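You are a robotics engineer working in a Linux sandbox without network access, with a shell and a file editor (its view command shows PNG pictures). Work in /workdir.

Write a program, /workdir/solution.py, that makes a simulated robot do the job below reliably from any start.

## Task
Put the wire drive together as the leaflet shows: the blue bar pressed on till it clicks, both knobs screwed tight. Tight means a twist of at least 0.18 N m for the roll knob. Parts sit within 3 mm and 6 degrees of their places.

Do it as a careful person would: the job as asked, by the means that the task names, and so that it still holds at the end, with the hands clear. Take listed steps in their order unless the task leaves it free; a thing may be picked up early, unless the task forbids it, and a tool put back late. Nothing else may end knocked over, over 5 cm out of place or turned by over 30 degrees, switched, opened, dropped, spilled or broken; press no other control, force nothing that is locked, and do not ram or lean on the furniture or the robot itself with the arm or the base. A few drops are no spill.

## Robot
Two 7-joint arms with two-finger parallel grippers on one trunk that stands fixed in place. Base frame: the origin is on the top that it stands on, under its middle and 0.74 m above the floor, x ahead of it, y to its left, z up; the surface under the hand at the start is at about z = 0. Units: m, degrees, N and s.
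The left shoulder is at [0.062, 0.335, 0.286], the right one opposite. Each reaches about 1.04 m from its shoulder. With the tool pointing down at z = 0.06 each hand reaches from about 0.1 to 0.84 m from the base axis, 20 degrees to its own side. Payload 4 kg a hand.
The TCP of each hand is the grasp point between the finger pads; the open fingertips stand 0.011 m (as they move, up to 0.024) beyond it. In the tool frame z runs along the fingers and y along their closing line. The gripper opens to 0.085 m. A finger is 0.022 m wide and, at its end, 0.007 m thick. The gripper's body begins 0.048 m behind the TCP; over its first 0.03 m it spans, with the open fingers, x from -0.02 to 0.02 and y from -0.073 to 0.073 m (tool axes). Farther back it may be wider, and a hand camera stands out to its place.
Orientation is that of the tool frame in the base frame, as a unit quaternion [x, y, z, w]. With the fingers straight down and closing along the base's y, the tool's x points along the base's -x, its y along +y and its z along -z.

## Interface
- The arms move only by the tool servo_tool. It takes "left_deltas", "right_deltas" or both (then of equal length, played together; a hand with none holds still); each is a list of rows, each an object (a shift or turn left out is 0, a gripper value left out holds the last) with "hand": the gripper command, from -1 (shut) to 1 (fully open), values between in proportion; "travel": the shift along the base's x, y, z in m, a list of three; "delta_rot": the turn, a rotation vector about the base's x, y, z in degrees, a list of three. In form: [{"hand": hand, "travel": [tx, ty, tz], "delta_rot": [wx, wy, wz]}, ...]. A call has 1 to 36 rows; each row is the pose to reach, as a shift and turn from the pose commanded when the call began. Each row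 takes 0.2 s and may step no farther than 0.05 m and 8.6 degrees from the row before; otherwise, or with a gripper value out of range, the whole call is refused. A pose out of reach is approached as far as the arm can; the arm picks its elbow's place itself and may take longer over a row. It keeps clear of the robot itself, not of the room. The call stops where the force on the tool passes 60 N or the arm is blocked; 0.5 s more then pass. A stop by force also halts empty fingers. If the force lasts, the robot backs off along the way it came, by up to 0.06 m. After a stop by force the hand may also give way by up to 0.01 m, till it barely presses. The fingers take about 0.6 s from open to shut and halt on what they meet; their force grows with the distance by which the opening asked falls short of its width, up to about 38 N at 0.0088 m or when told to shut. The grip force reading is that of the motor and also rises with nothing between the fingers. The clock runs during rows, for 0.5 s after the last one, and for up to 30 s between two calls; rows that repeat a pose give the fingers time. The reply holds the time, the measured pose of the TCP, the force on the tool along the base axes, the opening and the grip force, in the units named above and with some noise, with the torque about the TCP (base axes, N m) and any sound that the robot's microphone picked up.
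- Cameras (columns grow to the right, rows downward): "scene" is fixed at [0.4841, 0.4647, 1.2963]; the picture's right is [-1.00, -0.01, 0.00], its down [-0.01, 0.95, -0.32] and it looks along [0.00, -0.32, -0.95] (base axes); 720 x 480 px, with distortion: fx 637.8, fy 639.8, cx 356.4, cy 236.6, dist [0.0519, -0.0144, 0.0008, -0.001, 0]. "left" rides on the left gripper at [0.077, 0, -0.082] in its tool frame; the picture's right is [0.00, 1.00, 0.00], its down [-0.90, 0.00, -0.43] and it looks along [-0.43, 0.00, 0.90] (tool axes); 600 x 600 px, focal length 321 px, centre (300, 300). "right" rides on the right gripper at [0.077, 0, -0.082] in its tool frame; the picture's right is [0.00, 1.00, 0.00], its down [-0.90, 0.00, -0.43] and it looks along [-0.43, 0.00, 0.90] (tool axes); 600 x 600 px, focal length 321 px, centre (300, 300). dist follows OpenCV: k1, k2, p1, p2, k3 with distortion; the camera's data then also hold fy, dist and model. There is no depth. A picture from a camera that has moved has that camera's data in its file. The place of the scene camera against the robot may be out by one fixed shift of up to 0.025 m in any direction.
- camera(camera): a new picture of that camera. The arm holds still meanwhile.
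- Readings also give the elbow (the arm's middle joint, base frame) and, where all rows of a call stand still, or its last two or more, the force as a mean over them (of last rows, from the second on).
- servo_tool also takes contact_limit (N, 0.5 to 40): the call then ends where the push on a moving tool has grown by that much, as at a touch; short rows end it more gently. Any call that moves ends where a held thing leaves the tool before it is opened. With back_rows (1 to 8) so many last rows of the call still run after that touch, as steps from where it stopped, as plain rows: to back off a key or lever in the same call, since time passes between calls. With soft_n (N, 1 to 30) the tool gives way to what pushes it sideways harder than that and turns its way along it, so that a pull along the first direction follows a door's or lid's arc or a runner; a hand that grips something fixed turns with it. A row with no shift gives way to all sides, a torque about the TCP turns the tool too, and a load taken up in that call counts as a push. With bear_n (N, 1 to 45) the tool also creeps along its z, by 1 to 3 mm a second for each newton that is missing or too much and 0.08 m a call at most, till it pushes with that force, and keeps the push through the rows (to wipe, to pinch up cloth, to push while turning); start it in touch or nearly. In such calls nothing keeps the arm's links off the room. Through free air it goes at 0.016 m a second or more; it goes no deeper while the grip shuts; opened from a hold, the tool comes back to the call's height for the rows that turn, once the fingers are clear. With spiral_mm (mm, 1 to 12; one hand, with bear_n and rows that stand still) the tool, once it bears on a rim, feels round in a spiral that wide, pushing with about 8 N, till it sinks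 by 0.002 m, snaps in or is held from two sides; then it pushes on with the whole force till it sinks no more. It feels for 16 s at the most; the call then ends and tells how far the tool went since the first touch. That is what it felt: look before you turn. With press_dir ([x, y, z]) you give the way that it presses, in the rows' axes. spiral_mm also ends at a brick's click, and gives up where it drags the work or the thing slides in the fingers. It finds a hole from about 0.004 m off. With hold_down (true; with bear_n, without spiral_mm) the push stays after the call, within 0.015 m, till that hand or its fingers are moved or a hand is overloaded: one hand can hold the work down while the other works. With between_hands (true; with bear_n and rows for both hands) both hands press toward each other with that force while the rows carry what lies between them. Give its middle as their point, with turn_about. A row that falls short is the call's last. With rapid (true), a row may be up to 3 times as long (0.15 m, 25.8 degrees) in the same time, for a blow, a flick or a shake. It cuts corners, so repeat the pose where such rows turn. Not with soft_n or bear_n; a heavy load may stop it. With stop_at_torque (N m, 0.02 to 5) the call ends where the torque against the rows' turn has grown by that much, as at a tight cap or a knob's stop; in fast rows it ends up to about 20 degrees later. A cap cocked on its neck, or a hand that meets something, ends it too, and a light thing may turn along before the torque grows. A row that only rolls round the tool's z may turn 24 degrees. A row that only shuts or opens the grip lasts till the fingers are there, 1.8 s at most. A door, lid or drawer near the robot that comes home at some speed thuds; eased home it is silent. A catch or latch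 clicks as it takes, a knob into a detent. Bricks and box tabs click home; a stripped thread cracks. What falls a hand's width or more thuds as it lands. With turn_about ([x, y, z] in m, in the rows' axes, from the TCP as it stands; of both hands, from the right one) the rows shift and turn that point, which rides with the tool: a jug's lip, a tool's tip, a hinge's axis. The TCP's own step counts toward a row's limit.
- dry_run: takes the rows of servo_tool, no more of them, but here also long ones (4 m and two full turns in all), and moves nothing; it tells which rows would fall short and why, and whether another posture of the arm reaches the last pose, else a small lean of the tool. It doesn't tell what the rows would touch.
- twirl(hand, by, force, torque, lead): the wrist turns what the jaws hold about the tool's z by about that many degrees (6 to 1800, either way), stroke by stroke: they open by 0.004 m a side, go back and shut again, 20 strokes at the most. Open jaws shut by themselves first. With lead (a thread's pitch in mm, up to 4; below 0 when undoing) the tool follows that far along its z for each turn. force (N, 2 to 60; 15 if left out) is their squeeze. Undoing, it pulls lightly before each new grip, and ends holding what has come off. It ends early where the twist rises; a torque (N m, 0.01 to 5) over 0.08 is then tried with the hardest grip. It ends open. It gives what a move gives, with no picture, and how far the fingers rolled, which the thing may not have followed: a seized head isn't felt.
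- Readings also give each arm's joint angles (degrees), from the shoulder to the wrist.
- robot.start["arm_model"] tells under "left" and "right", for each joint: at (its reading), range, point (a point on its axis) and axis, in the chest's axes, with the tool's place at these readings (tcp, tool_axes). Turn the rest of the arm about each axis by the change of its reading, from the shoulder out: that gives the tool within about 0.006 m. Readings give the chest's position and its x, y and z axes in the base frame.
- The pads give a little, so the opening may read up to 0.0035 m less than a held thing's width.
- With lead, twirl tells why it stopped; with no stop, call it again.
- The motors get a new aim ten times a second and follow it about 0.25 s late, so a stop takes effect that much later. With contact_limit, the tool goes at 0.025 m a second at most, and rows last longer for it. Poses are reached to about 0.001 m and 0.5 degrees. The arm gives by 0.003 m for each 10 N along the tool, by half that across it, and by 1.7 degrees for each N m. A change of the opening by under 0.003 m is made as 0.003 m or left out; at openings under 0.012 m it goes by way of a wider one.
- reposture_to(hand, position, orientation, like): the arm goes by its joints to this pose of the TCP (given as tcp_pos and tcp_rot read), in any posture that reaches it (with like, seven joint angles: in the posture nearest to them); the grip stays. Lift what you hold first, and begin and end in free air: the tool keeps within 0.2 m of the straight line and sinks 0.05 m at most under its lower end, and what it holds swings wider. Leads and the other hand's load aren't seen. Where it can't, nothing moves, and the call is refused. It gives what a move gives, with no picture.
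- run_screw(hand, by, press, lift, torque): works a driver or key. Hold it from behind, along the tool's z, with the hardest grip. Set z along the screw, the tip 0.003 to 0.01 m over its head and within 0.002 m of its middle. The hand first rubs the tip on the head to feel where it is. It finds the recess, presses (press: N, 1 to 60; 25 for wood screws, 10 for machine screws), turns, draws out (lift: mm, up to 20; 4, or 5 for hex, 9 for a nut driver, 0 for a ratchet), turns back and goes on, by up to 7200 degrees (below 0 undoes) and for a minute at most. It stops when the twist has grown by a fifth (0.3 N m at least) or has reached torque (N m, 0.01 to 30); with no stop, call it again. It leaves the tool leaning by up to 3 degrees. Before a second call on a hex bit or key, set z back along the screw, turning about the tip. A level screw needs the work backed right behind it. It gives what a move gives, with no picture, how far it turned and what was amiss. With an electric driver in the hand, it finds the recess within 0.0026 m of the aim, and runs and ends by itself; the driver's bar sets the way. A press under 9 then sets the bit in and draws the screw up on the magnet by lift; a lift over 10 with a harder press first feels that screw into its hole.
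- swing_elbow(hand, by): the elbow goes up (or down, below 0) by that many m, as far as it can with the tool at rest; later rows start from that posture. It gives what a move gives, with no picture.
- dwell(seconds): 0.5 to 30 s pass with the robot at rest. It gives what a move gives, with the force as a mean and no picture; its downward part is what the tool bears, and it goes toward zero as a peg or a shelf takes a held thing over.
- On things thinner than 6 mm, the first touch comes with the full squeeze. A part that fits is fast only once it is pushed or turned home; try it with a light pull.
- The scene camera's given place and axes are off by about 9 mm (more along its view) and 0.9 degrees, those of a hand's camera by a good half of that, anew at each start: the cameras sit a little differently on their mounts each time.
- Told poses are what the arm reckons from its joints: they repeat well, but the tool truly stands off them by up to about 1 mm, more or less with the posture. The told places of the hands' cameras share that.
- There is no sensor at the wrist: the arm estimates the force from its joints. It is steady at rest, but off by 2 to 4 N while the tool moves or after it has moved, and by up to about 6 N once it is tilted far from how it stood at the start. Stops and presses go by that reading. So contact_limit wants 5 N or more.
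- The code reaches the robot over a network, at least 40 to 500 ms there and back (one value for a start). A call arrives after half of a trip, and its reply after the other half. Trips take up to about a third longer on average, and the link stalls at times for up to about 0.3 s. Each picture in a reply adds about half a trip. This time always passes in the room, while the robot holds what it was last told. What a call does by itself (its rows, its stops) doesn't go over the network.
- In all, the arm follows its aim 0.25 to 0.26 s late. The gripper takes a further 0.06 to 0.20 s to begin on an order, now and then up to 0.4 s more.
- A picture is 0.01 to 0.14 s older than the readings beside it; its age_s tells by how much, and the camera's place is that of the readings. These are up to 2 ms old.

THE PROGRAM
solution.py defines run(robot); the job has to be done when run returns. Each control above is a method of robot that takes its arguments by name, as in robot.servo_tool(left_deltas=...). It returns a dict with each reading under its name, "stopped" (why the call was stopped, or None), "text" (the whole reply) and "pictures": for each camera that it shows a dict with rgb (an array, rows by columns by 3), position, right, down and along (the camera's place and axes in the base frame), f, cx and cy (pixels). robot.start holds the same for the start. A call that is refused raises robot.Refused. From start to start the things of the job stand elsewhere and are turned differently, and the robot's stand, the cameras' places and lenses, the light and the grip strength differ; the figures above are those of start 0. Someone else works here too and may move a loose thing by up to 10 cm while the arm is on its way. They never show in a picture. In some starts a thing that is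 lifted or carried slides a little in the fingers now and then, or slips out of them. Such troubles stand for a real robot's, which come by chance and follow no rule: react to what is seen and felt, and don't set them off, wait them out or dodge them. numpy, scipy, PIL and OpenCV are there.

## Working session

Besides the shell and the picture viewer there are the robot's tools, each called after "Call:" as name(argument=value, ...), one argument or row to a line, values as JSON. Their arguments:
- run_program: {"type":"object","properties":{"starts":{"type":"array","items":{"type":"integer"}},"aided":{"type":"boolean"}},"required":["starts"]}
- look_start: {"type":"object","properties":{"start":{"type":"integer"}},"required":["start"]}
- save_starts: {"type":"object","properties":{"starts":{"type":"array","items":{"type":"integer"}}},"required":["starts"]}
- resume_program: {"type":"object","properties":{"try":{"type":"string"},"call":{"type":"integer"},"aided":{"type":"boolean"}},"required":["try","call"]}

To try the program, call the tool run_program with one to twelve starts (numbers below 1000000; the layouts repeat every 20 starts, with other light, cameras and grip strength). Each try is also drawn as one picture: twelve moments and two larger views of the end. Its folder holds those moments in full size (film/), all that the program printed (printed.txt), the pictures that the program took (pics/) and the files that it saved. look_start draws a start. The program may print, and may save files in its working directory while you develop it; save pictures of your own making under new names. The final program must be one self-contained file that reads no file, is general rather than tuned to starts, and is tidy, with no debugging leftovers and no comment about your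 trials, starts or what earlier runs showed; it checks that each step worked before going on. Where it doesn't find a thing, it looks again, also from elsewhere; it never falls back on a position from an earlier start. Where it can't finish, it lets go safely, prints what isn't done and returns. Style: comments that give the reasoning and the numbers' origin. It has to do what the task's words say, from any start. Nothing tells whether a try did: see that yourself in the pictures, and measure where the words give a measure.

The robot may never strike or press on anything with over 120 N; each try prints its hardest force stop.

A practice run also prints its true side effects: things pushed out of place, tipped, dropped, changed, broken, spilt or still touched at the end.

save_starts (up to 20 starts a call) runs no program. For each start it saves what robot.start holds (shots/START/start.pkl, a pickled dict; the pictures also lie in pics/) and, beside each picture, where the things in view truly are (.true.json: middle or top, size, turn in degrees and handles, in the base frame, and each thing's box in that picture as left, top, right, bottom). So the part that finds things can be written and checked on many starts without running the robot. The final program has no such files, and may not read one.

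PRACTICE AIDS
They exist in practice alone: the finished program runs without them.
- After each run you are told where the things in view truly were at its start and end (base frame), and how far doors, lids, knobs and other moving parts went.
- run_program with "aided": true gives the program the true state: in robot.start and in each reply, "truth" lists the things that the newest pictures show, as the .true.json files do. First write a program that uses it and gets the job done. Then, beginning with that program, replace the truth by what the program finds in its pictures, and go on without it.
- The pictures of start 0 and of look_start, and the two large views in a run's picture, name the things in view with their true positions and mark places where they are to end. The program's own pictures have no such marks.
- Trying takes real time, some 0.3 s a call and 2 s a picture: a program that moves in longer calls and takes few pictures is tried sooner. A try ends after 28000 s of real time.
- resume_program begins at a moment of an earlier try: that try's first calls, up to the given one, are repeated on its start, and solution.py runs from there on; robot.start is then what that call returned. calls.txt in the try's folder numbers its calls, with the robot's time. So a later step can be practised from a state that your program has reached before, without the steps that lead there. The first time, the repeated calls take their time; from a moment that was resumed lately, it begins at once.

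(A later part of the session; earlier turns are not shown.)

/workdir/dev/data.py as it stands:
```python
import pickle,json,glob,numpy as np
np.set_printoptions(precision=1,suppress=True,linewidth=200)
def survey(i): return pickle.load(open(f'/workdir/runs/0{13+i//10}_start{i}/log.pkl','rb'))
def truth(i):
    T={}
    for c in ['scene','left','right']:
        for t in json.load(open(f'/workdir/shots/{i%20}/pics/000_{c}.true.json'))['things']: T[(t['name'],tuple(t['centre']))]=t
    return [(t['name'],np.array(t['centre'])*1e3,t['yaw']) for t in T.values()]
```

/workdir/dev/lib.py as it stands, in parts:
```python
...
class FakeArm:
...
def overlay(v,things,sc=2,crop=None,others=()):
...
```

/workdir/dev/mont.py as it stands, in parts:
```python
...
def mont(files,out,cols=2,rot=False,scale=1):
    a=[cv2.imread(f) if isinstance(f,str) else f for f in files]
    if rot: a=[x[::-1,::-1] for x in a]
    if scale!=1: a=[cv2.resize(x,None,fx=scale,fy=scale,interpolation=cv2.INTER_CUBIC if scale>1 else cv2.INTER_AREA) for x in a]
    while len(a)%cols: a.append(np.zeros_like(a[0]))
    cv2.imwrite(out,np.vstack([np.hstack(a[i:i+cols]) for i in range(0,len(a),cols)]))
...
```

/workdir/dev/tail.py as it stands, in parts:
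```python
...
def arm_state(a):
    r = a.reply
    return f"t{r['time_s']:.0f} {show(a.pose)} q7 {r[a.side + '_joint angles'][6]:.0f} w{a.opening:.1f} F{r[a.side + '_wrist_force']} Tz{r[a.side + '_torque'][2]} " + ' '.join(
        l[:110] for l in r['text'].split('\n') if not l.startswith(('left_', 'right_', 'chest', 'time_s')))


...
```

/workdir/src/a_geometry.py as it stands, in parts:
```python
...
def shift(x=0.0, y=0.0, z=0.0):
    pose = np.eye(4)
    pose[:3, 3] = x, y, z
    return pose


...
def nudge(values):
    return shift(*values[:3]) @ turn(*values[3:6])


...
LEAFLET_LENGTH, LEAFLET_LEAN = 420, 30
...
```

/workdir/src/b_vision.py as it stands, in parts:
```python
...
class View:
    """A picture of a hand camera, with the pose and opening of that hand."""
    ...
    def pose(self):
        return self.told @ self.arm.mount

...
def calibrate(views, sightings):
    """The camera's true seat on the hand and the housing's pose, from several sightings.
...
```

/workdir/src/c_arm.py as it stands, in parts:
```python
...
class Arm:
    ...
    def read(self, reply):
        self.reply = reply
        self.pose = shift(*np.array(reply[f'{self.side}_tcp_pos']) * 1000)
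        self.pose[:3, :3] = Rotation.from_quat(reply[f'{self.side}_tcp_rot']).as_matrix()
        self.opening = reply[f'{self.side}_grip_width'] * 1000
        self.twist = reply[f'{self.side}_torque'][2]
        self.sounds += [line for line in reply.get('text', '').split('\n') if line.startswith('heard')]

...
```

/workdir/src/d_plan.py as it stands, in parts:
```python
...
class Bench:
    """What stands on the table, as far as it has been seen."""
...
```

```bash
cd /workdir; cut -c1-230 runs/017_start12/trace.txt | head -150
```

```text
  1  follow-> True t1 T[424.7 176.5 389.7  -0.1   0.2   0.2] q7 152 w85.1 F[1.8, 0.1, -1.1] Tz-0.37 left joints allow a turn about the tool's z of: [70.0, -340.0] 
  1  grip-> None 85.1 
  2  follow-> True t3 T[ 430.5 -161.1  390.1    0.    -0.     0. ] q7 144 w85.1 F[-0.7, -0.5, -0.8] Tz-0.04 right joints allow a turn about the tool's z of: [330.0, -70.0] 
  2  grip-> None 85.1 
  3  follow-> True t5 T[580.2 170.4 390.1   0.1  -0.2  -0.3] q7 156 w85.1 F[0.7, -0.5, -0.8] Tz-0.06 left joints allow a turn about the tool's z of: [20.0, -360.0] 
  4 pic
  5  follow-> True t8 T[439.3 169.  389.9  -0.    0.1   0.1] q7 151 w85.1 F[0.7, 0.4, 0.5] Tz-0.02 left joints allow a turn about the tool's z of: [30.0, -340.0] 
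  6 pic
  7  follow-> True t10 T[300.5 171.1 390.    0.   -0.    0.1] q7 149 w85.1 F[1.8, -0.9, -0.1] Tz-0.04 left joints allow a turn about the tool's z of: [20.0, -360.0] 
  8 pic
  9  follow-> True t13 T[ 580.5 -169.7  389.7    0.    -0.     0. ] q7 150 w85.1 F[-0.4, 0.0, 0.0] Tz0.14 right joints allow a turn about the tool's z of: [350.0, -30.0] 
 10 pic
 11  follow-> True t15 T[ 439.7 -170.   390.1    0.    -0.     0. ] q7 145 w85.1 F[1.1, -0.6, 0.3] Tz0.08 right joints allow a turn about the tool's z of: [330.0, -70.0] 
 12 pic
 13  follow-> True t18 T[ 300.  -169.8  390.1    0.    -0.     0. ] q7 151 w85.1 F[0.2, 0.2, 0.6] Tz0.17 right joints allow a turn about the tool's z of: [360.0, -20.0] 
 14 pic
 14  find_leaflet-> [P[ 479.7 -165.8    0.     0.     0.   175. ], 474.51]  
 15  follow-> True t21 T[ 333.4 -435.3  389.9    0.3   -0.   -54.3] q7 148 w85.1 F[-0.3, 1.6, 0.3] Tz0.1 right joints allow a turn about the tool's z of: [320.0, -20.0] 
 15  find_housing-> [P[531.   2.   0.   0.   0.   0.], P[402. -76.   0.   0.   0. 110.], P[ 579.  -94.    0.   -0.   -0. -100.]]  (5s cpu)
 17  follow-> True t30 T[530.7   1.5 280.3   0.3   0.   59.9] q7 78 w85.1 F[1.6, 0.2, -0.7] Tz-0.04 left joints allow a turn about the tool's z of: [110.0, -280.0] 
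 18 pic
 18  housing_in-> [P[526.3   0.6  -2.7  -0.   -0.   -0.1], 0.97]  
 20  follow-> True t32 T[531.2   1.8 150.   -0.2  -0.3  59.9] q7 76 w85.1 F[1.2, 0.2, 0.9] Tz0.06 left joints allow a turn about the tool's z of: [120.0, -290.0] 
 21 pic
 21  housing_in-> [P[527.1   1.6  -1.1  -0.   -0.   -0. ], 0.98]  
 23  follow-> True t37 T[531.1   1.9 150.   -0.3   0.2 150.2] q7 -2 w85.1 F[1.6, 0.0, -0.4] Tz-0.07 left joints allow a turn about the tool's z of: [210.0, -200.0] 
 24 pic
 24  housing_in-> [P[528.4  -1.9  -0.6  -0.    0.    0.2], 0.95]  
 26  follow-> True t41 T[ 530.8    2.5  149.7   -0.1    0.1 -119.9] q7 -81 w85.1 F[1.2, 0.4, -0.1] Tz0.04 left joints allow a turn about the tool's z of: [300.0, -110.0] 
 27 pic
 27  housing_in-> [P[531.8  -0.9  -0.7  -0.    0.    0. ], 0.99]  
 28 dry left hand would fall short: row 3, 4 (row 3: joint 7 at its end (1 is at the shoulder); short by 0.0 m and 55.0 degrees; another posture of the arm reaches the last pose)
 29 dry left hand would fall short: row 3, 4 (row 3: joint 7 at its end (1 is at the shoulder); short by 0.0 m and 55.0 degrees; another posture of the arm reaches the last pose)
 30 dry left hand would fall short: row 4, 5 (row 4: joint 7 at its end (1 is at the shoulder); short by 0.0 m and 55.0 degrees; another posture of the arm reaches the last pose)
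 31 dry left hand would fall short: row 3, 4 (row 3: joint 7 at its end (1 is at the shoulder); short by 0.0 m and 55.0 degrees; another posture of the arm reaches the last pose)
 32 dry left hand would fall short: row 4, 5 (row 4: joint 7 at its end (1 is at the shoulder); short by 0.0 m and 55.0 degrees; another posture of the arm reaches the last pose)
 33 dry left hand would fall short: row 3, 4 (row 3: joint 7 at its end (1 is at the shoulder); short by 0.006 m and 47.0 degrees; another posture of the arm reaches the last pose)
 35  follow-> True t45 T[ 531.7    2.   150.3    0.1    0.1 -150.1] q7 -55 w85.1 F[1.1, -1.5, 0.2] Tz-0.04 left joints allow a turn about the tool's z of: [270.0, -140.0] 
 36 pic
 36  housing_in-> [P[530.9  -1.8  -0.6  -0.    0.    0.1], 0.97]  
 38  follow-> True t48 T[ 530.8    1.6  280.    -0.1   -0.1 -150.1] q7 -57 w85.1 F[0.6, -0.2, -0.6] Tz0.1 left joints allow a turn about the tool's z of: [260.0, -130.0] 
 39 pic
 39  housing_in-> [P[531.2  -2.2  -1.5  -0.    0.   -0. ], 0.95]  
 39  calibrate-> [P[-1.8 -1.  -0.4 -0.4 -0.2  0.1], P[529.4   0.3   0.    0.    0.   -0. ], [0.89, 0.97, 0.91, 0.98, 0.96, 0.93]]  
 39  trace_leaflet-> P[ 474.7 -177.4    0.     0.     0.   175.5]  
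 39  update-> [<wire guide P[690.4  30.5  13.   -0.   -0.   44.3] d0.6>, <drive roll P[665.8 -67.3   6.   -0.   -0.   31.1] d0.6>, <roll knob P[ 736.4 -217.8   15.5   -0.    -0.     0.2] d0.5>, <roll knob P[367.3 -40.1  15.5   0. 
 39  update-> [<keeper bar P[223.5 119.6   7.8  -0.   -0.   91.1] d0.7>, <drive roll P[317.9  82.9   6.   -0.    0.   23.3] d0.7>, <roll knob P[367.7 -40.6  15.5   0.   -0.   -1.1] d0.6>]  
 39  update-> [<keeper bar P[224.  118.9   7.8   0.   -0.   91.3] d0.7>]  
 39  update-> [<wire guide P[690.2  30.9  13.   -0.   -0.   36.3] d0.8>, <drive roll P[666.  -66.5   6.   -0.   -0.   29.7] d0.8>, <drive roll P[318.7  85.    6.    0.    0.   37.9] d0.8>, <roll knob P[368.1 -39.2  15.5   0.   -0.
 39  update-> [<drive roll P[666.2 -65.8   6.   -0.   -0.   25.7] d1.1>, <roll knob P[368.4 -38.7  15.5   0.    0.   -0. ] d1.3>, <pressure roll P[447.   96.4   6.   -0.   -0.    0.1] d1.1>]  
 39  update-> [<wire guide P[690.8  31.9  13.    0.   -0.   39.4] d1.3>, <drive roll P[318.   85.8   6.    0.    0.   23.9] d0.8>, <drive roll P[654.9 -59.6  18.  -98.3  44.6  98.3] d1.4>]  
 39  update-> [<wire guide P[690.6  31.9  13.   -0.   -0.   40.6] d1.3>, <drive roll P[319.1  84.8   6.   -0.    0.   60.2] d1.0>, <drive roll P[666.6 -65.3   6.   -0.   -0.   25.6] d1.1>, <pressure roll P[447.1  96.6   6.   -0.  
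 39  update-> [<drive roll P[666.8 -65.2   6.   -0.   -0.   25.8] d1.2>]  
 39  update-> [<pressure roll P[736.5 -48.3   6.    0.   -0.    7.4] d0.8>]  
 39 install  wire guide P[529.4   0.3  71.    0.    0.   -0. ] 
 39   find  wire guide 
 39    -> <wire guide P[690.6  31.9  13.   -0.   -0.   40.6] d1.3>  
 39   approach  <wire guide P[690.6  31.9  13.   -0.   -0.   40.6] d1.3> 
 39      grasp-> G(T[ 690.6   31.9   33.    -0.    -0.  -139.4] w12 direct) . 
 40      grip-> None 22.1 
 42      follow-> True t60 T[ 690.1   31.7  103.1    0.1   -0.3 -139.4] q7 -60 w22.1 F[2.4, -0.1, -0.4] Tz-0.08 left joints allow a turn about the tool's z of: [250.0, -120.0] 
 43     pic
 43      update-> [<wire guide P[690.7  32.1  13.    0.   -0.   39.5] d1.7>, <pressure roll P[737.6 -47.7   6.    0.    0.    7.5] d1.4>]  
 43      grasp-> G(T[ 690.7   32.1   33.     0.    -0.  -140.5] w12 direct) . 
 43    -> [<wire guide P[690.7  32.1  13.    0.   -0.   39.5] d1.7>, G(T[ 690.7   32.1   33.     0.    -0.  -140.5] w12 direct)]  
 43   take  <wire guide P[690.7  32.1  13.    0.   -0.   39.5] d1.7> G(T[ 690.7   32.1   33.     0.    -0.  -140.5] w12 direct) 
 44      follow-> True t65 T[ 690.8   32.8   32.8   -0.1    0.3 -140.4] q7 -58 w22.1 F[1.2, -0.3, 0.6] Tz0.05 left joints allow a turn about the tool's z of: [250.0, -120.0] 
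 45      grip-> None 11.9 
 46     pic
 46     fit P[690.5  32.6  12.9   0.   -0.   40. ] moved [0.13, 0.19, -0.13] [ 0.  -0.   0.5] s0.65
 46    -> None L([-0.27, -0.07, 20.13] [  0.6   0.  179.6] w11.9 s0.65) 
 46   insert  P[529.4   0.3  71.    0.    0.   -0. ] T[529.4   0.3  91.    0.    0.  180. ] 
 48      follow-> True t72 T[529.8  -0.3 125.6   0.1   0.1 179.7] q7 -28 w11.9 F[0.5, -0.7, -0.4] Tz-0.07 left joints allow a turn about the tool's z of: [240.0, -170.0] 
 48     measure_load  
 49       pic
 49       fit P[530.2  -0.3 105.4   0.1   0.4   0. ] moved [0.73, -0.11, -0.08] [-0.   0.6 -0. ] s0.75
 49      -> None L([0.46, 0.04, 20.21] [ -0.4   0.  179.7] w11.9 s0.65) 
 50      follow-> True t75 T[528.5   0.8  98.2   0.1   0.1 179.7] q7 -28 w11.9 F[0.4, 0.0, -0.1] Tz0.07 left joints allow a turn about the tool's z of: [240.0, -180.0] 
 51      follow-> True t77 T[529.1   0.7  91.    0.1  -0.5 179.7] q7 -28 w11.9 F[1.2, 2.9, 0.8] Tz0.04 left joints allow a turn about the tool's z of: [240.0, -180.0] 
 52    grip-> None 16.8 
 53    follow-> True t81 T[528.9  -0.1 141.5   0.1  -0.5 179.7] q7 -29 w16.8 F[0.8, 0.2, -0.9] Tz-0.32 left joints allow a turn about the tool's z of: [240.0, -170.0] 
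 54     pic
 54     fit P[529.5   0.3  69.6   0.1  -0.6   0.4] moved [0.04, 0.03, -0.42] [ 0.1 -0.6  0.4] s0.94
 54    height_over-> -1.42 . 
 54 install  drive roll P[563.4  19.4  67.    0.    0.   -0. ] 
 54   find  drive roll 
 54    -> <drive roll P[654.9 -59.6  18.  -98.3  44.6  98.3] d1.4>  
 54   approach  <drive roll P[654.9 -59.6  18.  -98.3  44.6  98.3] d1.4> 
 54        resting_place-> T[287.  -75.   30.6  -0.    0.  180. ] . 
 54      grasp-> G(T[646.4 -49.8  30.6   0.    0.  131.2] w36 stage) . 
 55      grip-> None 45.9 
 57      follow-> True t86 T[646.7 -49.5 100.7   0.    0.1 131.2] q7 16 w45.9 F[1.5, -1.2, 0.9] Tz-0.04 left joints allow a turn about the tool's z of: [170.0, -200.0] 
 58     pic
 58      update-> [<drive roll P[666.8 -65.7   6.    0.   -0.   24.9] d1.8>, <pressure roll P[737.6 -48.7   6.   -0.   -0.   -6.7] d1.7>]  
 58        resting_place-> T[297.2 -73.4  31.1  -7.5 -13.  150. ] . 
 58      grasp-> G(T[664.5 -63.4  31.1 -10.6 -10.6 134.9] w36 stage) . 
 58    -> [<drive roll P[666.8 -65.7   6.    0.   -0.   24.9] d1.8>, G(T[664.5 -63.4  31.1 -10.6 -10.6 134.9] w36 stage)]  
 58   take  <drive roll P[666.8 -65.7   6.    0.   -0.   24.9] d1.8> G(T[664.5 -63.4  31.1 -10.6 -10.6 134.9] w36 stage) 
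 59      follow-> True t91 T[664.5 -63.5  31.1 -10.6 -10.5 134.7] q7 16 w45.9 F[2.0, -0.2, -0.2] Tz-0.06 left joints allow a turn about the tool's z of: [190.0, -220.0] 
 60      grip-> None 36.0 
 61     pic
 61     fit P[666.3 -66.3   6.4   0.   -0.   25. ] moved [-0.43, -0.53, 0.44] [ 0.  -0.   0.1] s0.84
 61    -> None L([-3.28, 0.68, 24.96] [-14.3 -10.1 108.9] w36.0 s0.84) 
 61   set_down  
 61      resting_place-> T[ 173.4 -172.1   31.   -11.5   -9.5  129.7] . 
 63      follow-> True t100 T[ 173.7 -171.9   75.5  -11.8   -9.4  129.7] q7 -30 w36.0 F[1.3, -0.8, -0.3] Tz0.05 left joints allow a turn about the tool's z of: [260.0, -140.0] 
 64      follow-> True t104 T[ 173.3 -172.9   31.5  -11.3   -9.5  129.6] q7 -31 w36.0 F[-0.2, -0.2, 3.1] Tz0.12 left joints allow a turn about the tool's z of: [270.0, -120.0] 
 65      grip-> None 46.5 
 66      follow-> True t108 T[ 161.7 -158.8   97.8  -11.3   -9.5  129.6] q7 -32 w46.5 F[0.1, -0.8, -1.0] Tz0.08 left joints allow a turn about the tool's z of: [260.0, -140.0] 
 67     pic
 67      update-> [<drive roll P[ 174.3 -175.     6.     0.     0.    20.5] d1.7>]  
 67   find  drive roll 
 67    -> <drive roll P[319.1  84.8   6.   -0.    0.   60.2] d1.0>  
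 67   approach  <drive roll P[319.1  84.8   6.   -0.    0.   60.2] d1.0> 
 67      grasp-> G(T[315.7  86.8  27.1  -0.    0.  150.2] w36 direct) . 
 67      grip-> None 46.5 
 69      follow-> True t112 T[315.1  86.9  97.2  -0.   -0.5 150.2] q7 -7 w46.5 F[1.2, -0.5, -1.6] Tz-0.05 left joints allow a turn about the tool's z of: [260.0, -230.0] 
 70     pic
 70      update-> [<keeper bar P[224.7 121.2   7.8  -0.    0.   91.6] d1.3>, <drive roll P[319.6  84.9   6.    0.    0.   12.9] d1.7>, <roll knob P[369.6 -40.   15.5   0.   -0.    0. ] d1.7>, <pressure roll P[274.5 402.3   6.   -0
 70      grasp-> G(T[ 315.7   84.    27.1    0.     0.  -167.1] w36 direct) . 
 70      grip-> None 46.5 
 72      follow-> True t116 T[ 316.1   84.3   97.1   -0.2    0.1 -166.9] q7 -39 w46.5 F[0.9, -0.1, -0.3] Tz0.05 left joints allow a turn about the tool's z of: [300.0, -190.0] 
 73     pic
 73      update-> [<roll knob P[369.2 -38.8  15.5  -0.    0.    0. ] d1.5>, <pressure roll P[323.3  96.5  15.  -60.4  74.5  60.4] d1.7>]  
 73     !! Setback the drive roll is not where it was
 73   recover  drive roll P[563.4  19.4  67.    0.    0.   -0. ] 
 74      follow-> True t119 T[ 316.3   84.   147.2   -0.2    0.1 -166.9] q7 -44 w46.5 F[1.7, 0.5, -0.5] Tz-0.2 left joints allow a turn about the tool's z of: [310.0, -200.0] 
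 74     look_at  [316.1  84.3   0. ] 150 
 76        follow-> True t121 T[316.2  84.8 150.2   0.    0.1 179.8] q7 -33 w46.5 F[2.3, -1.0, -0.2] Tz-0.22 left joints allow a turn about the tool's z of: [300.0, -210.0] 
 77       pic
 77        update-> [<roll knob P[369.  -38.3  15.5  -0.    0.   -0.4] d1.3>, <pressure roll P[ 77.5 399.8   6.   -0.   -0.    0. ] d0.7>, <pressure roll P[318.5  88.5   6.   -0.    0.   -0. ] d1.4>, <pressure roll P[448.1  96.8  
 77      -> [<roll knob P[369.  -38.3  15.5  -0.    0.   -0.4] d1.3>, <pressure roll P[ 77.5 399.8   6.   -0.   -0.    0. ] d0.7>, <pressure roll P[318.5  88.5   6.   -0.    0.   -0. ] d1.4>, <pressure roll P[448.1  96.8   6.    0
 77   find  drive roll 
 77    -> <drive roll P[ 174.3 -175.     6.     0.     0.    20.5] d1.7>  
 77   approach  <drive roll P[ 174.3 -175.     6.     0.     0.    20.5] d1.7> 
 77      grasp-> G(T[ 170.5 -176.4   27.1    0.     0.  -159.5] w36 direct) . 
 77      grip-> None 46.5 
 79      follow-> True t126 T[ 169.6 -176.9   96.7    0.2    0.  -159.7] q7 -83 w46.5 F[1.4, -0.9, -0.1] Tz0.16 left joints allow a turn about the tool's z of: [320.0, -110.0] 
 80     pic
 80      update-> [<drive roll P[ 174.  -175.8    6.    -0.     0.    20.9] d1.7>]  
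 80      grasp-> G(T[ 170.3 -177.3   27.1   -0.     0.  -159.1] w36 direct) . 
 80    -> [<drive roll P[ 174.  -175.8    6.    -0.     0.    20.9] d1.7>, G(T[ 170.3 -177.3   27.1   -0.     0.  -159.1] w36 direct)]  
 80   take  <drive roll P[ 174.  -175.8    6.    -0.     0.    20.9] d1.7> G(T[ 170.3 -177.3   27.1   -0.     0.  -159.1] w36 direct) 
 81      follow-> True t130 T[ 171.4 -177.3   26.9   -0.2    0.1 -158.6] q7 -81 w46.5 F[1.2, -0.6, 1.4] Tz0.08 left joints allow a turn about the tool's z of: [320.0, -90.0] 
 82      grip-> None 36.0 
 83     pic
 83     fit P[ 175.7 -176.2    7.1   -0.     0.    20.4] moved [1.52, 0.05, 1.07] [-0.   0.  -0.5] s0.97
 83    -> None L([4.43, 0.51, 20.12] [  -0.2    0.3 -178.9] w36.0 s0.97) 
 83   insert  P[563.4  19.4  67.    0.    0.   -0. ] T[563.4  23.4  88.1   0.   -0.   90. ] 
 85      follow-> True t139 T[563.4  23.5 118.6   0.1   0.2  90.9] q7 56 w36.0 F[0.3, -1.0, -0.5] Tz0.19 left joints allow a turn about the tool's z of: [150.0, -270.0] 
```

```bash
cd /workdir && sed -i "s/if not l.startswith(('left_', 'right_', 'chest', 'time_s')))/if not l.startswith(('left', 'right', 'chest', 'time_s')))/" dev/tail.py && sed 's/left joints allow.*//' runs/017_start12/trace.txt | cut -c1-200 | sed -n '151,$p' | grep -v "pic$" | head -50; echo; sed 's/left joints allow.*//' runs/017_start0/trace.txt | cut -c1-190 | grep -v "pic$" | sed -n '/install  drive/,$p' | head -130
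```

```text
 85     measure_load  
 86       fit P[563.   19.6  98.5  -0.2  -0.2 -90.1] moved [0.16, 0.55, -0.01] [ 0.  -0.2  0.1] s0.36
 86       fit P[562.9  17.6  96.8   0.9   0.7 -90.1] moved [0.06, -0.44, 0.35] [0.1 1.1 0.1] s0.93
 86      -> None L([5.88, 0.46, 21.77] [   1.5    0.5 -179. ] w36.0 s0.97) 
 87      follow-> True t142 T[563.9  25.6 102.   -0.9   0.1  90.9] q7 56 w36.0 F[1.7, -0.9, -0.5] Tz-0.08 
 88      follow-> True t144 T[564.2  25.   89.8  -1.1   0.5  90.8] q7 56 w36.0 F[0.1, -3.6, 1.4] Tz0.12 
 89    grip-> None 41.3 
 90    follow-> True t148 T[563.8  25.7 138.2  -1.1   0.5  90.6] q7 56 w41.3 F[1.9, 0.8, -0.4] Tz-0.14 
 91     fit P[563.8  19.2  67.4  -0.3   0.6  -0.1] moved [0.43, -0.17, 0.42] [-0.3  0.6 -0.1] s0.95
 91    height_over-> 0.42 . 
 91 install  drive roll P[495.4  19.4  67.    0.    0.   -0. ] 
 91   find  drive roll 
 91     look_at  [500.   0.   0.] 200 
 93        follow-> True t151 T[499.6  -0.1 200.1  -0.    0.2  90.4] q7 50 w41.3 F[1.3, -0.5, 0.3] Tz-0.16 
 94        update-> []  
 94      -> []  
 94     look_at  [700.   0.   0.] 200 
 96        follow-> True t154 T[639.9  31.8 187.7  -9.2 -17.9  89.8] q7 60 w41.3 F[1.8, 0.5, -0.3] Tz-0.05 
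 97        update-> []  
 97      -> []  
 97     look_at  [500. 200.   0.] 200 
 99        follow-> True t158 T[499.7 199.8 200.1  -0.2  -0.   90.2] q7 71 w41.3 F[2.0, -1.0, 0.1] Tz-0.03 
100        update-> []  
100      -> []  
100     look_at  [700. 200.   0.] 200 
102        follow-> True t161 T[700.4 200.  200.    0.3   0.   90.2] q7 77 w41.3 F[2.1, -0.6, -0.6] Tz0.06 
103        update-> []  
103      -> []  
103     look_at  [ 500. -200.    0.] 200 
103      -> []  
103     look_at  [900. 200.   0.] 200 
105        follow-> True t164 T[832.4 211.4 187.7  -3.3 -19.5  89.8] q7 80 w41.3 F[0.3, 0.9, -1.2] Tz0.17 
106        update-> [<pressure roll P[633.6 406.1   6.   -0.   -0.   -0. ] d0.8>]  
106      -> [<pressure roll P[633.6 406.1   6.   -0.   -0.   -0. ] d0.8>]  
106     look_at  [900.   0.   0.] 200 
108        follow-> True t167 T[780.9  47.7 153.9 -15.1 -37.4  90. ] q7 66 w41.3 F[0.5, -0.4, -0.5] Tz0.17 
109        update-> [<pressure roll P[737.2 -46.7   6.    0.    0.    9.7] d1.4>]  
109      -> [<pressure roll P[737.2 -46.7   6.    0.    0.    9.7] d1.4>]  
109     look_at  [ 700. -200.    0.] 200 
111        follow-> True t171 T[ 646.7 -155.9  187.2  -12.4  -15.4   90.2] q7 50 w41.3 F[0.4, 0.2, -0.6] Tz0.23 
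112        update-> [<roll knob P[ 737.5 -215.3   15.5    0.    -0.     3. ] d1.1>]  
112      -> [<roll knob P[ 737.5 -215.3   15.5    0.    -0.     3. ] d1.1>]  
112     look_at  [300.   0.   0.] 200 
114        follow-> True t175 T[300.3  -0.3 200.6  -0.2   0.1  89.9] q7 36 w41.3 F[1.7, -0.4, -1.0] Tz-0.08 
115        update-> [<roll knob P[-87.  379.2  15.5   0.    0.    0. ] d0.5>]  
115      -> [<roll knob P[-87.  379.2  15.5   0.    0.    0. ] d0.5>]  
115     look_at  [ 300. -200.    0.] 200 
115      -> []  
115     look_at  [300. 200.   0.] 200 
117        follow-> True t179 T[299.6 199.7 199.8  -0.2   0.   89.8] q7 62 w41.3 F[1.3, -0.2, -0.3] Tz-0.12 

 61 install  drive roll P[563.3  17.6  67.    0.    0.   -0.3] 
 61   find  drive roll 
 61    -> <drive roll P[ 585.5 -111.7    6.     0.     0.    57.6] d1.5>  
 61   approach  <drive roll P[ 585.5 -111.7    6.     0.     0.    57.6] d1.5> 
 61      grasp-> G(T[ 587.6 -108.3   27.1    0.     0.    57.6] w36 direct) . 
 62      grip-> None 45.6 
 64      follow-> True t118 T[ 586.9 -107.4   97.4    0.     0.2   58.2] q7 80 w45.6 F[-0.2, 0.7, 0.3] Tz0.06 
 65      update-> [<drive roll P[ 585.4 -112.2    6.     0.     0.    58.7] d1.7>, <roll knob P[ 704.  -107.1   15.5    0.    -0.     3.1] d1.3>]  
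 65      grasp-> G(T[ 587.5 -108.8   27.1    0.     0.    58.7] w36 direct) . 
 65    -> [<drive roll P[ 585.4 -112.2    6.     0.     0.    58.7] d1.7>, G(T[ 587.5 -108.8   27.1    0.     0.    58.7] w36 direct)]  
 65   take  <drive roll P[ 585.4 -112.2    6.     0.     0.    58.7] d1.7> G(T[ 587.5 -108.8   27.1    0.     0.    58.7] w36 direct) 
 66      follow-> True t123 T[ 588.  -109.4   26.9    0.     0.2   58.2] q7 80 w45.6 F[1.1, 0.0, 1.5] Tz-0.01 
 67      grip-> None 36.0 
 68     fit P[ 585.8 -112.8    6.7   -0.    -0.    58. ] moved [-0.37, -0.11, 0.74] [-0.  -0.  -0.8] s0.96
 68    -> None L([3.9, 0.26, 20.67] [ 0.1 -0.1  0.2] w36.0 s0.96) 
 68   insert  P[563.3  17.6  67.    0.    0.   -0.3] T[563.3  21.6  88.1   0.   -0.   89.7] 
 70      follow-> True t129 T[563.3  22.2 118.6  -0.2  -0.2  90.2] q7 59 w36.0 F[0.0, -0.8, -0.9] Tz-0.01 
 70     measure_load  
 71       fit P[562.8  18.4  98.2   0.2  -0.5  90.3] moved [-0.37, 0.18, 0.24] [ 0.1 -0.6  0.3] s0.90
 71      -> None L([3.72, 0.63, 20.43] [-0.  -0.7 -0.1] w36.0 s0.96) 
 72      follow-> True t131 T[563.4  20.7 100.5  -0.6   0.2  89.6] q7 60 w36.0 F[0.9, -0.1, 1.7] Tz-0.04 
 73      follow-> True t134 T[564.2  21.4  90.7  -0.6  -0.1  89.6] q7 59 w36.0 F[-2.3, 0.1, 7.4] Tz0.09 
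 74      follow-> True t136 T[564.2  21.4 116.1  -0.6  -0.2  89.6] q7 59 w36.0 F[0.7, -0.7, -2.4] Tz-0.02 
 74     measure_load  
 75       fit P[563.7  16.3  95.2  -1.7   1.6  89.7] moved [0.08, -1.13, -0.48] [ 0.   2.1 -0. ] s0.86
 75      -> None L([4.84, 0.54, 20.92] [-0.1  1.4 -0.1] w36.0 s0.96) 
 76      follow-> True t139 T[563.7  21.7 101.4   1.   -0.2  89.7] q7 58 w36.0 F[0.9, -2.1, 1.4] Tz0.15 
 77      follow-> True t141 T[563.8  20.7  90.5   1.3  -0.   89.5] q7 58 w36.0 F[-1.4, -2.9, 5.5] Tz0.11 
 78      bear-> None t149 T[563.2  20.8  90.7   1.7  -0.7  89.7] q7 57 w36.0 F[0.2, -0.7, 0.9] Tz-0.03 
 79      follow-> True t151 T[563.5  22.2 119.4   1.6  -0.2  89.7] q7 58 w36.0 F[-0.2, -0.3, -2.5] Tz0.08 
 79     measure_load  
 80       fit P[563.   17.6  98.1  -1.3   1.2  89.5] moved [-0.03, -0.31, -0.29] [ 0.   1.8 -0.3] s0.87
 80      -> None L([5.16, 0.57, 21.21] [-0.1  3.2  0.2] w36.0 s0.96) 
 81      follow-> True t154 T[563.6  21.2 101.8   2.9  -0.2  89.7] q7 56 w36.0 F[0.8, -0.6, 0.8] Tz-0.02 
 82      follow-> True t157 T[563.6  20.2  91.    3.   -0.2  90.1] q7 56 w36.0 F[-0.2, -1.2, 4.5] Tz0.07 
 83      bear-> None t164 T[563.   20.3  90.9   2.9  -1.1  90.1] q7 55 w36.0 F[0.6, -0.6, 0.3] Tz-0.02 
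 84      follow-> True t167 T[563.6  21.6 119.8   2.9  -0.2  90.1] q7 56 w36.0 F[0.2, 0.0, -1.2] Tz-0.08 
 84     !! Setback the drive roll does not go into its place
 84   recover  drive roll P[563.3  17.6  67.    0.    0.   -0.3] 
 85      follow-> True t169 T[564.1  21.6 169.5   3.4   0.3  90. ] q7 56 w36.0 F[-0.4, 0.4, -2.5] Tz0.15 
 85     set_down  
 85        resting_place-> T[ 301.2 -121.2   27.5    3.1   -0.6   80.2] . 
 87        follow-> True t173 T[ 301.  -121.5   72.9    2.7   -0.9   80.3] q7 33 w36.0 F[0.0, 0.2, -0.4] Tz-0.01 
 88        follow-> False t177 T[ 300.8 -120.9   29.8    3.2   -0.8   79.8] q7 33 w36.0 F[0.1, -0.2, 1.3] Tz-0.09 
 89        grip-> None 46.0 
 90        follow-> True t180 T[ 299.6 -124.9   99.7    3.2   -0.8   79.8] q7 33 w46.4 F[-0.1, -0.2, -2.2] Tz0.11 
 91        update-> [<drive roll P[ 299.9 -123.1    6.     0.    -0.    74.4] d1.6>]  
 91   find  drive roll 
 91    -> <drive roll P[ 299.9 -123.1    6.     0.    -0.    74.4] d1.6>  
 91   approach  <drive roll P[ 299.9 -123.1    6.     0.    -0.    74.4] d1.6> 
 91      grasp-> G(T[ 301.  -119.3   27.1    0.     0.    74.4] w36 direct) . 
 91      grip-> None 46.4 
 93      follow-> True t183 T[ 300.9 -119.3   97.4   -0.    -0.2   74.5] q7 39 w46.0 F[-0.8, -0.5, 0.0] Tz-0.01 
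 94      update-> [<drive roll P[ 299.8 -123.     6.     0.     0.    58.9] d1.7>]  
 94      grasp-> G(T[ 301.9 -119.6   27.1   -0.     0.    58.9] w36 direct) . 
 94    -> [<drive roll P[ 299.8 -123.     6.     0.     0.    58.9] d1.7>, G(T[ 301.9 -119.6   27.1   -0.     0.    58.9] w36 direct)]  
 94   take  <drive roll P[ 299.8 -123.     6.     0.     0.    58.9] d1.7> G(T[ 301.9 -119.6   27.1   -0.     0.    58.9] w36 direct) 
 95      follow-> True t188 T[ 301.8 -119.4   26.4   -0.     0.3   58.9] q7 51 w46.0 F[-0.1, 0.8, 2.3] Tz0.14 
 96      grip-> None 36.4 
 97     fit P[ 299.7 -123.2    6.6   -0.     0.    59.3] moved [-0.11, -0.21, 0.64] [-0.   0.   0.4] s0.80
 97    -> None L([4.2, -0.01, 19.97] [ 0.1 -0.1 -0.4] w36.4 s0.80) 
 97   insert  P[563.3  17.6  67.    0.    0.   -0.3] T[563.3  21.6  88.1   0.   -0.   89.7] 
 99      follow-> True t195 T[563.7  22.  118.4   0.    0.2  89. ] q7 58 w36.4 F[-0.4, 0.2, -1.6] Tz-0.02 
 99     measure_load  
100       fit P[563.3  17.7  98.6   0.8   0.   89.6] moved [-0.24, -0.08, 0.16] [ 0.4 -0.4  0.2] s0.83
100      -> None L([4.28, 0.23, 19.8] [-0.4 -0.5 -0.6] w36.4 s0.80) 
101      follow-> True t199 T[563.2  21.8  99.6  -0.4  -0.4  89.5] q7 58 w36.4 F[-0.4, 0.6, -0.2] Tz0.01 
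102      follow-> False t200 T[563.5  21.7  98.3  -0.4  -0.4  89. ] q7 58 w36.4 F[-0.7, 0.4, 1.8] Tz0.04 
103      follow-> True t202 T[563.4  22.  117.8  -0.4  -0.4  89. ] q7 58 w36.4 F[0.0, -0.6, -2.5] Tz-0.01 
103     measure_load  
104       fit P[562.9  17.5  98.1   0.2   0.3  89.8] moved [-0.34, -0.05, 0.08] [0.3 0.1 0.1] s0.79
104      -> None L([4.34, 0.57, 19.72] [-0.7 -0.3 -0.7] w36.4 s0.80) 
105      follow-> True t205 T[563.3  22.4 100.   -0.4  -0.4  89. ] q7 58 w36.4 F[-0.8, -0.3, 0.0] Tz-0.02 
106      follow-> False t207 T[563.2  21.8  98.3  -0.6  -0.9  89. ] q7 58 w36.4 F[-0.7, 0.7, 1.1] Tz0.05 
107      bear-> None t216 T[559.   23.2  98.2  -1.   -2.3  87.8] q7 58 w36.4 F[2.3, 1.5, 1.3] Tz0.14 
108      follow-> True t217 T[563.6  21.7 118.1  -0.3  -0.5  89. ] q7 57 w36.4 F[0.3, 0.6, -2.0] Tz-0.03 
108     measure_load  
109       fit P[563.1  17.3  98.5  -0.1   0.2  89.9] moved [0.02, 0.05, 0.09] [-0.2  0.2  0.1] s0.81
109      -> None L([4.29, 0.54, 19.64] [-0.5 -0.1 -0.8] w36.4 s0.80) 
110      follow-> True t220 T[563.5  22.2  99.5  -0.2  -0.6  89. ] q7 57 w36.0 F[-0.1, -0.2, 0.4] Tz0.0 
111      follow-> False t222 T[563.8  22.2  99.2  -0.3  -0.5  89. ] q7 57 w36.0 F[-0.5, 0.1, 1.5] Tz0.0 
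112      bear-> None t239 T[564.3  21.6  97.9  -0.2  -0.2  86. ] q7 60 w36.0 F[-6.7, 1.4, 7.7] Tz-0.03 
113      follow-> True t241 T[565.9  21.5 113.9  -0.2  -1.   89.7] q7 56 w36.0 F[0.4, 0.3, -2.8] Tz-0.03 
113     !! Setback the drive roll does not go into its place
113   recover  drive roll P[563.3  17.6  67.    0.    0.   -0.3] 
114      follow-> True t243 T[565.7  21.6 163.9  -0.2  -1.   89.7] q7 56 w36.0 F[0.9, 1.6, -1.7] Tz-0.11 
114     set_down  
114        resting_place-> T[ 299.7 -120.7   25.6   -0.    -0.5   99.2] . 
116        follow-> True t247 T[ 299.3 -120.5   70.4   -0.1   -0.5   99.2] q7 17 w36.0 F[0.3, 0.7, -0.6] Tz0.04 
117        follow-> False t251 T[ 299.7 -120.7   26.5   -0.1   -0.5   99.2] q7 17 w36.0 F[0.2, 0.6, 2.4] Tz0.07 
118        grip-> None 46.0 
119        follow-> True t255 T[ 299.3 -120.5   96.6   -0.1   -0.5   99.2] q7 17 w46.0 F[1.2, 0.6, -1.3] Tz-0.02 
120        update-> [<keeper bar P[379.8 -39.    7.8   0.    0.   80.6] d1.4>, <drive roll P[ 299.9 -124.1    6.     0.    -0.    26.6] d1.7>]  
120   find  drive roll 
120    -> <drive roll P[ 299.9 -124.1    6.     0.    -0.    26.6] d1.7>  
120   approach  <drive roll P[ 299.9 -124.1    6.     0.    -0.    26.6] d1.7> 
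120      grasp-> G(T[ 298.1 -120.6   27.1    0.     0.   116.6] w36 direct) . 
120      grip-> None 46.0 
122      follow-> True t259 T[ 297.9 -121.2   97.2    0.    -0.   116.5] q7 3 w46.0 F[-0.9, 0.8, -0.9] Tz0.0 
123      update-> [<keeper bar P[379.5 -41.    7.8  -0.    0.   80.2] d1.4>, <drive roll P[ 299.9 -124.5    6.     0.     0.    27.2] d1.7>]  
123      grasp-> G(T[ 298.1 -120.9   27.1    0.     0.   117.2] w36 direct) . 
123    -> [<drive roll P[ 299.9 -124.5    6.     0.     0.    27.2] d1.7>, G(T[ 298.1 -120.9   27.1    0.     0.   117.2] w36 direct)]  
123   take  <drive roll P[ 299.9 -124.5    6.     0.     0.    27.2] d1.7> G(T[ 298.1 -120.9   27.1    0.     0.   117.2] w36 direct) 
124      follow-> True t264 T[ 298.1 -120.    26.8    0.    -0.   117.3] q7 2 w46.0 F[-0.1, 0.3, 1.1] Tz0.02 
125      grip-> None 36.0 
126     fit P[ 299.7 -124.6    7.     0.    -0.    26.7] moved [-0.6, -0.31, 1.01] [ 0.  -0.  -0.6] s0.94
126    -> None L([4.72, 0.68, 19.98] [-0.   0.1 90.8] w36.0 s0.94) 
126   insert  P[563.3  17.6  67.    0.    0.   -0.3] T[563.3  21.6  88.1   0.   -0.   89.7] 
128      follow-> False t271 T[535.   43.9 116.3   0.4   0.4  93.7] q7 53 w0.0 F[-1.2, 1.6, 0.2] Tz0.03 
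128     !! Setback the drive roll slipped out
128   recover  drive roll P[563.3  17.6  67.    0.    0.   -0.3] 
129      follow-> True t273 T[534.8  43.5 166.4   0.4   0.3  93.7] q7 53 w0.0 F[-0.6, 0.0, -1.8] Tz0.16 
131        follow-> True t275 T[563.5  18.  132.    0.1   0.2  93.7] q7 52 w0.0 F[-0.3, 0.9, 0.8] Tz-0.04 
132       fit P[563.3  17.6  79.7  -0.3   0.1  -0.5] moved [0.06, -0.01, 0.23] [-0.3  0.1 -0.3] s0.28
132      height_over-> None . 
132   find  drive roll 
132    -> <drive roll P[264.3 134.3   6.   -0.   -0.   51.2] d0.9>  
132   approach  <drive roll P[264.3 134.3   6.   -0.   -0.   51.2] d0.9> 
132        resting_place-> T[ 300.6 -128.2   31.1   14.8    2.6  100. ] . 
132      grasp-> G(T[264.3 131.1  31.1  15.    0.3  91.2] w36 stage) . 
133      grip-> None 46.8 
135      follow-> True t281 T[264.4 113.4  98.4  14.7   0.2  91. ] q7 24 w46.8 F[1.7, 0.4, -1.1] Tz0.05 
136      update-> [<drive roll P[266.6 136.5   6.    0.    0.   73.4] d1.6>, <roll knob P[290.1  29.8  15.5  -0.    0.   -0. ] d2.2>, <pressure roll P[359.4  98.4   6.    0.   -0.   -5.9] d1
136        resting_place-> T[ 300.6 -128.2   31.1   14.8    2.6  100. ] . 
136      grasp-> G(T[266.8 133.2  31.1  15.    0.9  93.4] w36 stage) . 
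136    -> [<drive roll P[266.6 136.5   6.    0.    0.   73.4] d1.6>, G(T[266.8 133.2  31.1  15.    0.9  93.4] w36 stage)]  
136   take  <drive roll P[266.6 136.5   6.    0.    0.   73.4] d1.6> G(T[266.8 133.2  31.1  15.    0.9  93.4] w36 stage) 
137      follow-> True t286 T[266.7 132.3  31.3  15.2   0.9  93.5] q7 21 w46.8 F[-0.6, 0.9, 1.7] Tz0.12 
138      grip-> None 36.4 
139     fit P[266.5 135.6   6.7   0.   -0.   81.3] moved [-0.21, -0.87, 0.7] [ 0.  -0.   7.9] s1.00
```

```bash
cd /workdir && cat dev/t_k.py | head -30; cat dev/mont.py; ls runs/017_start0/pics | head -5; python3 -c "
import pickle
s,T,TR=pickle.load(open('runs/017_start0/log.pkl','rb'))
print(T[0][2].keys()); print(T[0][2]['text']); print([ (i,t[2]['text'][-330:]) for i,t in enumerate(T) if t[0]=='servo_tool' and 'bear_n' in t[1]]); print(T[127][2]['text'], T[127][2]['stopped'])"
```

```text
exec(open('/workdir/dev/lib.py').read())
DBG=1
m,H=pickle.load(open('/tmp/cal0.pkl','rb')); lp,ll,_=pickle.load(open('/tmp/survey.pkl','rb'))[0]
b=Bench(lp@shift(10),ll); b.place_housing(H)
class R: start=pickle.load(open(f'/workdir/shots/0/start.pkl','rb'))
arm=Arm(R,'left'); arm.mount=m; P=Planner(arm,b); tiles=[]
CAM=shift(77,0,-82); CAM[:3,:3]=Rotation.from_matrix(np.array([[0,1,0],[-.9,0,-.43],[-.43,0,.9]]).T).as_matrix()
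for n in (350,352,355,358):
    j=json.load(open(f'runs/015_start0/pics/{n}_left.json')); j['rgb']=cv2.imread(f'runs/015_start0/pics/{n}_left.png')[:,:,::-1]
    v=View(j,arm); arm.pose=v.told@inv(CAM); arm.opening=37; v=View(j,arm)
    seen=b.update(v); print(stance_of(v.tool),[(p.kind.name,p.pose[:3,3],turn_of(p.pose)) for p in seen])
    p=[p for p in seen if p.kind is KNOB][0]; g=P.grasp(p,P.holds(KNOB,H@KNOB.seats[0])); print(g and stance_of(g.tool))
    tiles.append(overlay(v,[(p.kind,p.pose) for p in seen],1))
mont(tiles[:2],'pics/t.png',2)
import sys,cv2,numpy as np
def mont(files,out,cols=2,rot=False,scale=1):
    a=[cv2.imread(f) if isinstance(f,str) else f for f in files]
    if rot: a=[x[::-1,::-1] for x in a]
    if scale!=1: a=[cv2.resize(x,None,fx=scale,fy=scale,interpolation=cv2.INTER_CUBIC if scale>1 else cv2.INTER_AREA) for x in a]
    while len(a)%cols: a.append(np.zeros_like(a[0]))
    cv2.imwrite(out,np.vstack([np.hstack(a[i:i+cols]) for i in range(0,len(a),cols)]))
if __name__=='__main__':
    mont(sys.argv[4:],'pics/t.png',int(sys.argv[1]),sys.argv[2]=='r',float(sys.argv[3]))
000_left.json
000_left.png
000_right.json
000_right.png
000_scene.json
dict_keys(['stopped', 'text', 'time_s', 'left_tcp_pos', 'left_tcp_rot', 'left_wrist_force', 'left_mean force', 'left_torque', 'left_grip_width', 'left_grasp_force', 'left_joint angles', 'left_elbow', 'right_tcp_pos', 'right_tcp_rot', 'right_wrist_force', 'right_mean force', 'right_torque', 'right_grip_width', 'right_grasp_force', 'right_joint angles', 'right_elbow', "left joints allow a turn about the tool's z of", 'chest position', 'chest axes', 'pictures'])
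time_s: 1.4
left_tcp_pos: [0.363, 0.0971, 0.3901]
left_tcp_rot: [0.001, 1.0, -0.001, 0.0]
left_wrist_force: [1.2, 0.9, -1.3]
left_mean force: [1.3, 0.93, -1.25]
left_torque: [0.07, 0.38, 0.01]
left_grip_width: 0.0852
left_grasp_force: 0.1
left_joint angles: [24.8, 9.9, -15.5, 80.6, 2.6, 89.7, 139.9]
left_elbow: [0.127, 0.3051, 0.701]
right_tcp_pos: [0.4665, -0.2792, 0.3492]
right_tcp_rot: [-0.001, 1.0, -0.001, 0.002]
right_wrist_force: [0.1, -0.1, -0.2]
right_mean force: [0.3, 0.04, 0.0]
right_torque: [0.03, 0.01, 0.0]
right_grip_width: 0.0852
right_grasp_force: 0.1
right_joint angles: [-39.9, 34.6, -84.4, 81.8, 34.7, 93.5, 139.2]
right_elbow: [0.2319, -0.4882, 0.6359]
left joints allow a turn about the tool's z of: [40.0, -320.0]
chest position: [0.0002, -0.0001, 0.2859]
chest axes: [[1.0, 0.0, 0.0], [0.0, 1.0, 0.0], [0.0, 0.0, 1.0]]
[(77, "e tool's z of: [150.0, -270.0]\nthe left tool went since the first touch: [-0.0006, -0.0001, 0.0001]\nchest position: [0.0002, -0.0001, 0.2859]\nchest axes: [[1.0, 0.0, 0.0], [0.0, 1.0, 0.0], [0.0, 0.0, 1.0]]\nstopped in row 8 (left hand): it sank and bears again, or is held from two sides; the commanded pose is now the measured one"), (82, "t the tool's z of: [150.0, -270.0]\nthe left tool went since the first touch: [-0.0008, 0.0002, 0.0]\nchest position: [0.0002, -0.0001, 0.2859]\nchest axes: [[1.0, 0.0, 0.0], [0.0, 1.0, 0.0], [0.0, 0.0, 1.0]]\nstopped in row 8 (left hand): it sank and bears again, or is held from two sides; the commanded pose is now the measured one"), (106, "t the tool's z of: [150.0, -270.0]\nthe left tool went since the first touch: [-0.0042, 0.0013, 0.0]\nchest position: [0.0002, -0.0001, 0.2859]\nchest axes: [[1.0, 0.0, 0.0], [0.0, 1.0, 0.0], [0.0, 0.0, 1.0]]\nstopped in row 8 (left hand): it sank and bears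 again, or is held from two sides; the commanded pose is now the measured one"), (111, "-89.9, 32.7, -113.1, 92.9, 30.3, 99.6, 104.5]\nright_elbow: [0.0459, -0.5529, 0.6429]\nleft joints allow a turn about the tool's z of: [140.0, -270.0]\nthe left tool went since the first touch: [0.0003, -0.0006, -0.0014]\nchest position: [0.0002, -0.0001, 0.2859]\nchest axes: [[1.0, 0.0, 0.0001], [0.0, 1.0, 0.0], [-0.0001, 0.0, 1.0]]"), (160, "[-89.9, 32.8, -113.1, 92.9, 30.4, 99.7, 104.4]\nright_elbow: [0.0459, -0.5529, 0.6429]\nleft joints allow a turn about the tool's z of: [140.0, -270.0]\nthe left tool went since the first touch: [0.0023, 0.0006, -0.0009]\nchest position: [0.0002, -0.0001, 0.2859]\nchest axes: [[1.0, 0.0, 0.0001], [0.0, 1.0, 0.0], [-0.0001, 0.0, 1.0]]"), (165, "[-89.8, 32.8, -113.1, 92.9, 30.4, 99.7, 104.4]\nright_elbow: [0.0459, -0.5529, 0.6429]\nleft joints allow a turn about the tool's z of: [140.0, -270.0]\nthe left tool went since the first touch: [0.0005, 0.0009, -0.0015]\nchest position: [0.0002, -0.0001, 0.2859]\nchest axes: [[1.0, 0.0, 0.0002], [0.0, 1.0, 0.0], [-0.0002, 0.0, 1.0]]")]
time_s: 271.2
left_tcp_pos: [0.535, 0.0439, 0.1163]
left_tcp_rot: [0.73, -0.684, -0.005, 0.0]
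left_wrist_force: [-1.2, 1.6, 0.2]
left_torque: [-0.14, 0.07, 0.03]
left_grip_width: 0.0
left_grasp_force: 24.8
left_joint angles: [28.9, 43.7, -3.9, 78.0, 3.3, 58.9, 52.9]
left_elbow: [0.3169, 0.1938, 0.59]
right_tcp_pos: [0.3329, -0.4349, 0.3899]
right_tcp_rot: [0.456, 0.89, 0.0, 0.001]
right_wrist_force: [1.9, -0.5, 1.1]
right_torque: [0.11, 0.25, -0.26]
right_grip_width: 0.0852
right_grasp_force: 0.2
right_joint angles: [-89.9, 32.7, -113.1, 92.9, 30.4, 99.6, 104.4]
right_elbow: [0.0459, -0.5529, 0.6429]
left joints allow a turn about the tool's z of: [160.0, -270.0]
chest position: [0.0002, -0.0001, 0.2859]
chest axes: [[1.0, 0.0001, 0.0], [-0.0001, 1.0, 0.0], [0.0, 0.0, 1.0]]
heard: thud
stopped in row 17 (left hand): the held thing left the tool; the commanded pose is now the measured one stopped in row 17 (left hand): the held thing left the tool; the commanded pose is now the measured one
```

```bash
cd /workdir && cat > dev/rv.py <<'EOF'
exec(open('/workdir/dev/lib.py').read())
import os,re,json
np.set_printoptions(precision=1,suppress=True,linewidth=200)
class Run:
    def __init__(s,d):
        d=d if os.path.isdir(d) else glob.glob(f'/workdir/runs/{d}')[0]; s.dir=d
        L=pickle.load(open(d+'/log.pkl','rb')); s.start,s.tape,s.trace=L[:3]
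        fs=sorted((f for f in glob.glob(d+'/pics/*.png') if not os.path.basename(f).startswith('000')),key=lambda f:int(os.path.basename(f).split('_')[0]))
        s.files={i+1:f for (i,t),f in zip([(i,t) for i,t in enumerate(s.tape) if t[0]=='camera'],fs)}
        s.arms={'left':FakeArm(),'right':FakeArm()}
        idx=[int(l[:4]) for l in s.trace if 'housing_in->' in l]; s.close=idx; s.side=s.tape[idx[0]-1][1]['camera']
        if len(L)>3: s.arms[s.side].mount,s.housing,s.leaflet=L[3]
        else:
            f=d+'/cal.pkl'
            if not os.path.exists(f):
                g=[np.array(re.findall(r'-?\d+\.?\d*',l.split('P[')[1].split(']')[0]),float) for l in s.trace if 'housing_in->' in l]
                m,H,_=calibrate([s.view(i) for i in idx],[nudge(x) for x in g])
                l=[l for l in s.trace if 'trace_leaflet->' in l][0]
                pickle.dump((m,H,nudge(np.array(re.findall(r'-?\d+\.?\d*',l.split('P[')[1].split(']')[0]),float))),open(f,'wb'))
            s.arms[s.side].mount,s.housing,s.leaflet=pickle.load(open(f,'rb'))
    def view(s,n):
        name,k,r=s.tape[n-1]; h=k['camera']; a=s.arms[h]; a.side=h
        a.pose=shift(*np.array(r[h+'_tcp_pos'])*1e3); a.pose[:3,:3]=Rotation.from_quat(r[h+'_tcp_rot']).as_matrix(); a.opening=r[h+'_grip_width']*1e3
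        v=View({**r['pictures'][h],'rgb':cv2.imread(s.files[n])[:,:,::-1]},a); v.n=n; return v
    def bench(s): return Bench(s.housing,s.leaflet,LEAFLET_LENGTH)
def crop(v,pt,half=40,sc=4,things=(),others=()):
    return overlay(v,things,sc,(np.array(pt,float),2*half*sc),others)
EOF
cat > dev/t1.py <<'EOF'
exec(open('/workdir/dev/rv.py').read())
a=Run('017_start0'); b=Run('017_start12'); T=[]
for n in (91,94,97,120): T.append(crop(a.view(n),(299.8,-123,6),50,4))
for n in (70,73,77,114+1): T.append(crop(b.view(n),(319.6,85,6),50,4))
mont(T,'pics/t.png',4)
EOF
python3 dev/t1.py
```

```text
Traceback (most recent call last):
  File "/workdir/dev/t1.py", line 2, in <module>
    a=Run('017_start0'); b=Run('017_start12'); T=[]
  File "<string>", line 17, in __init__
  File "<string>", line 23, in view
KeyError: 'left_tcp_pos'
```

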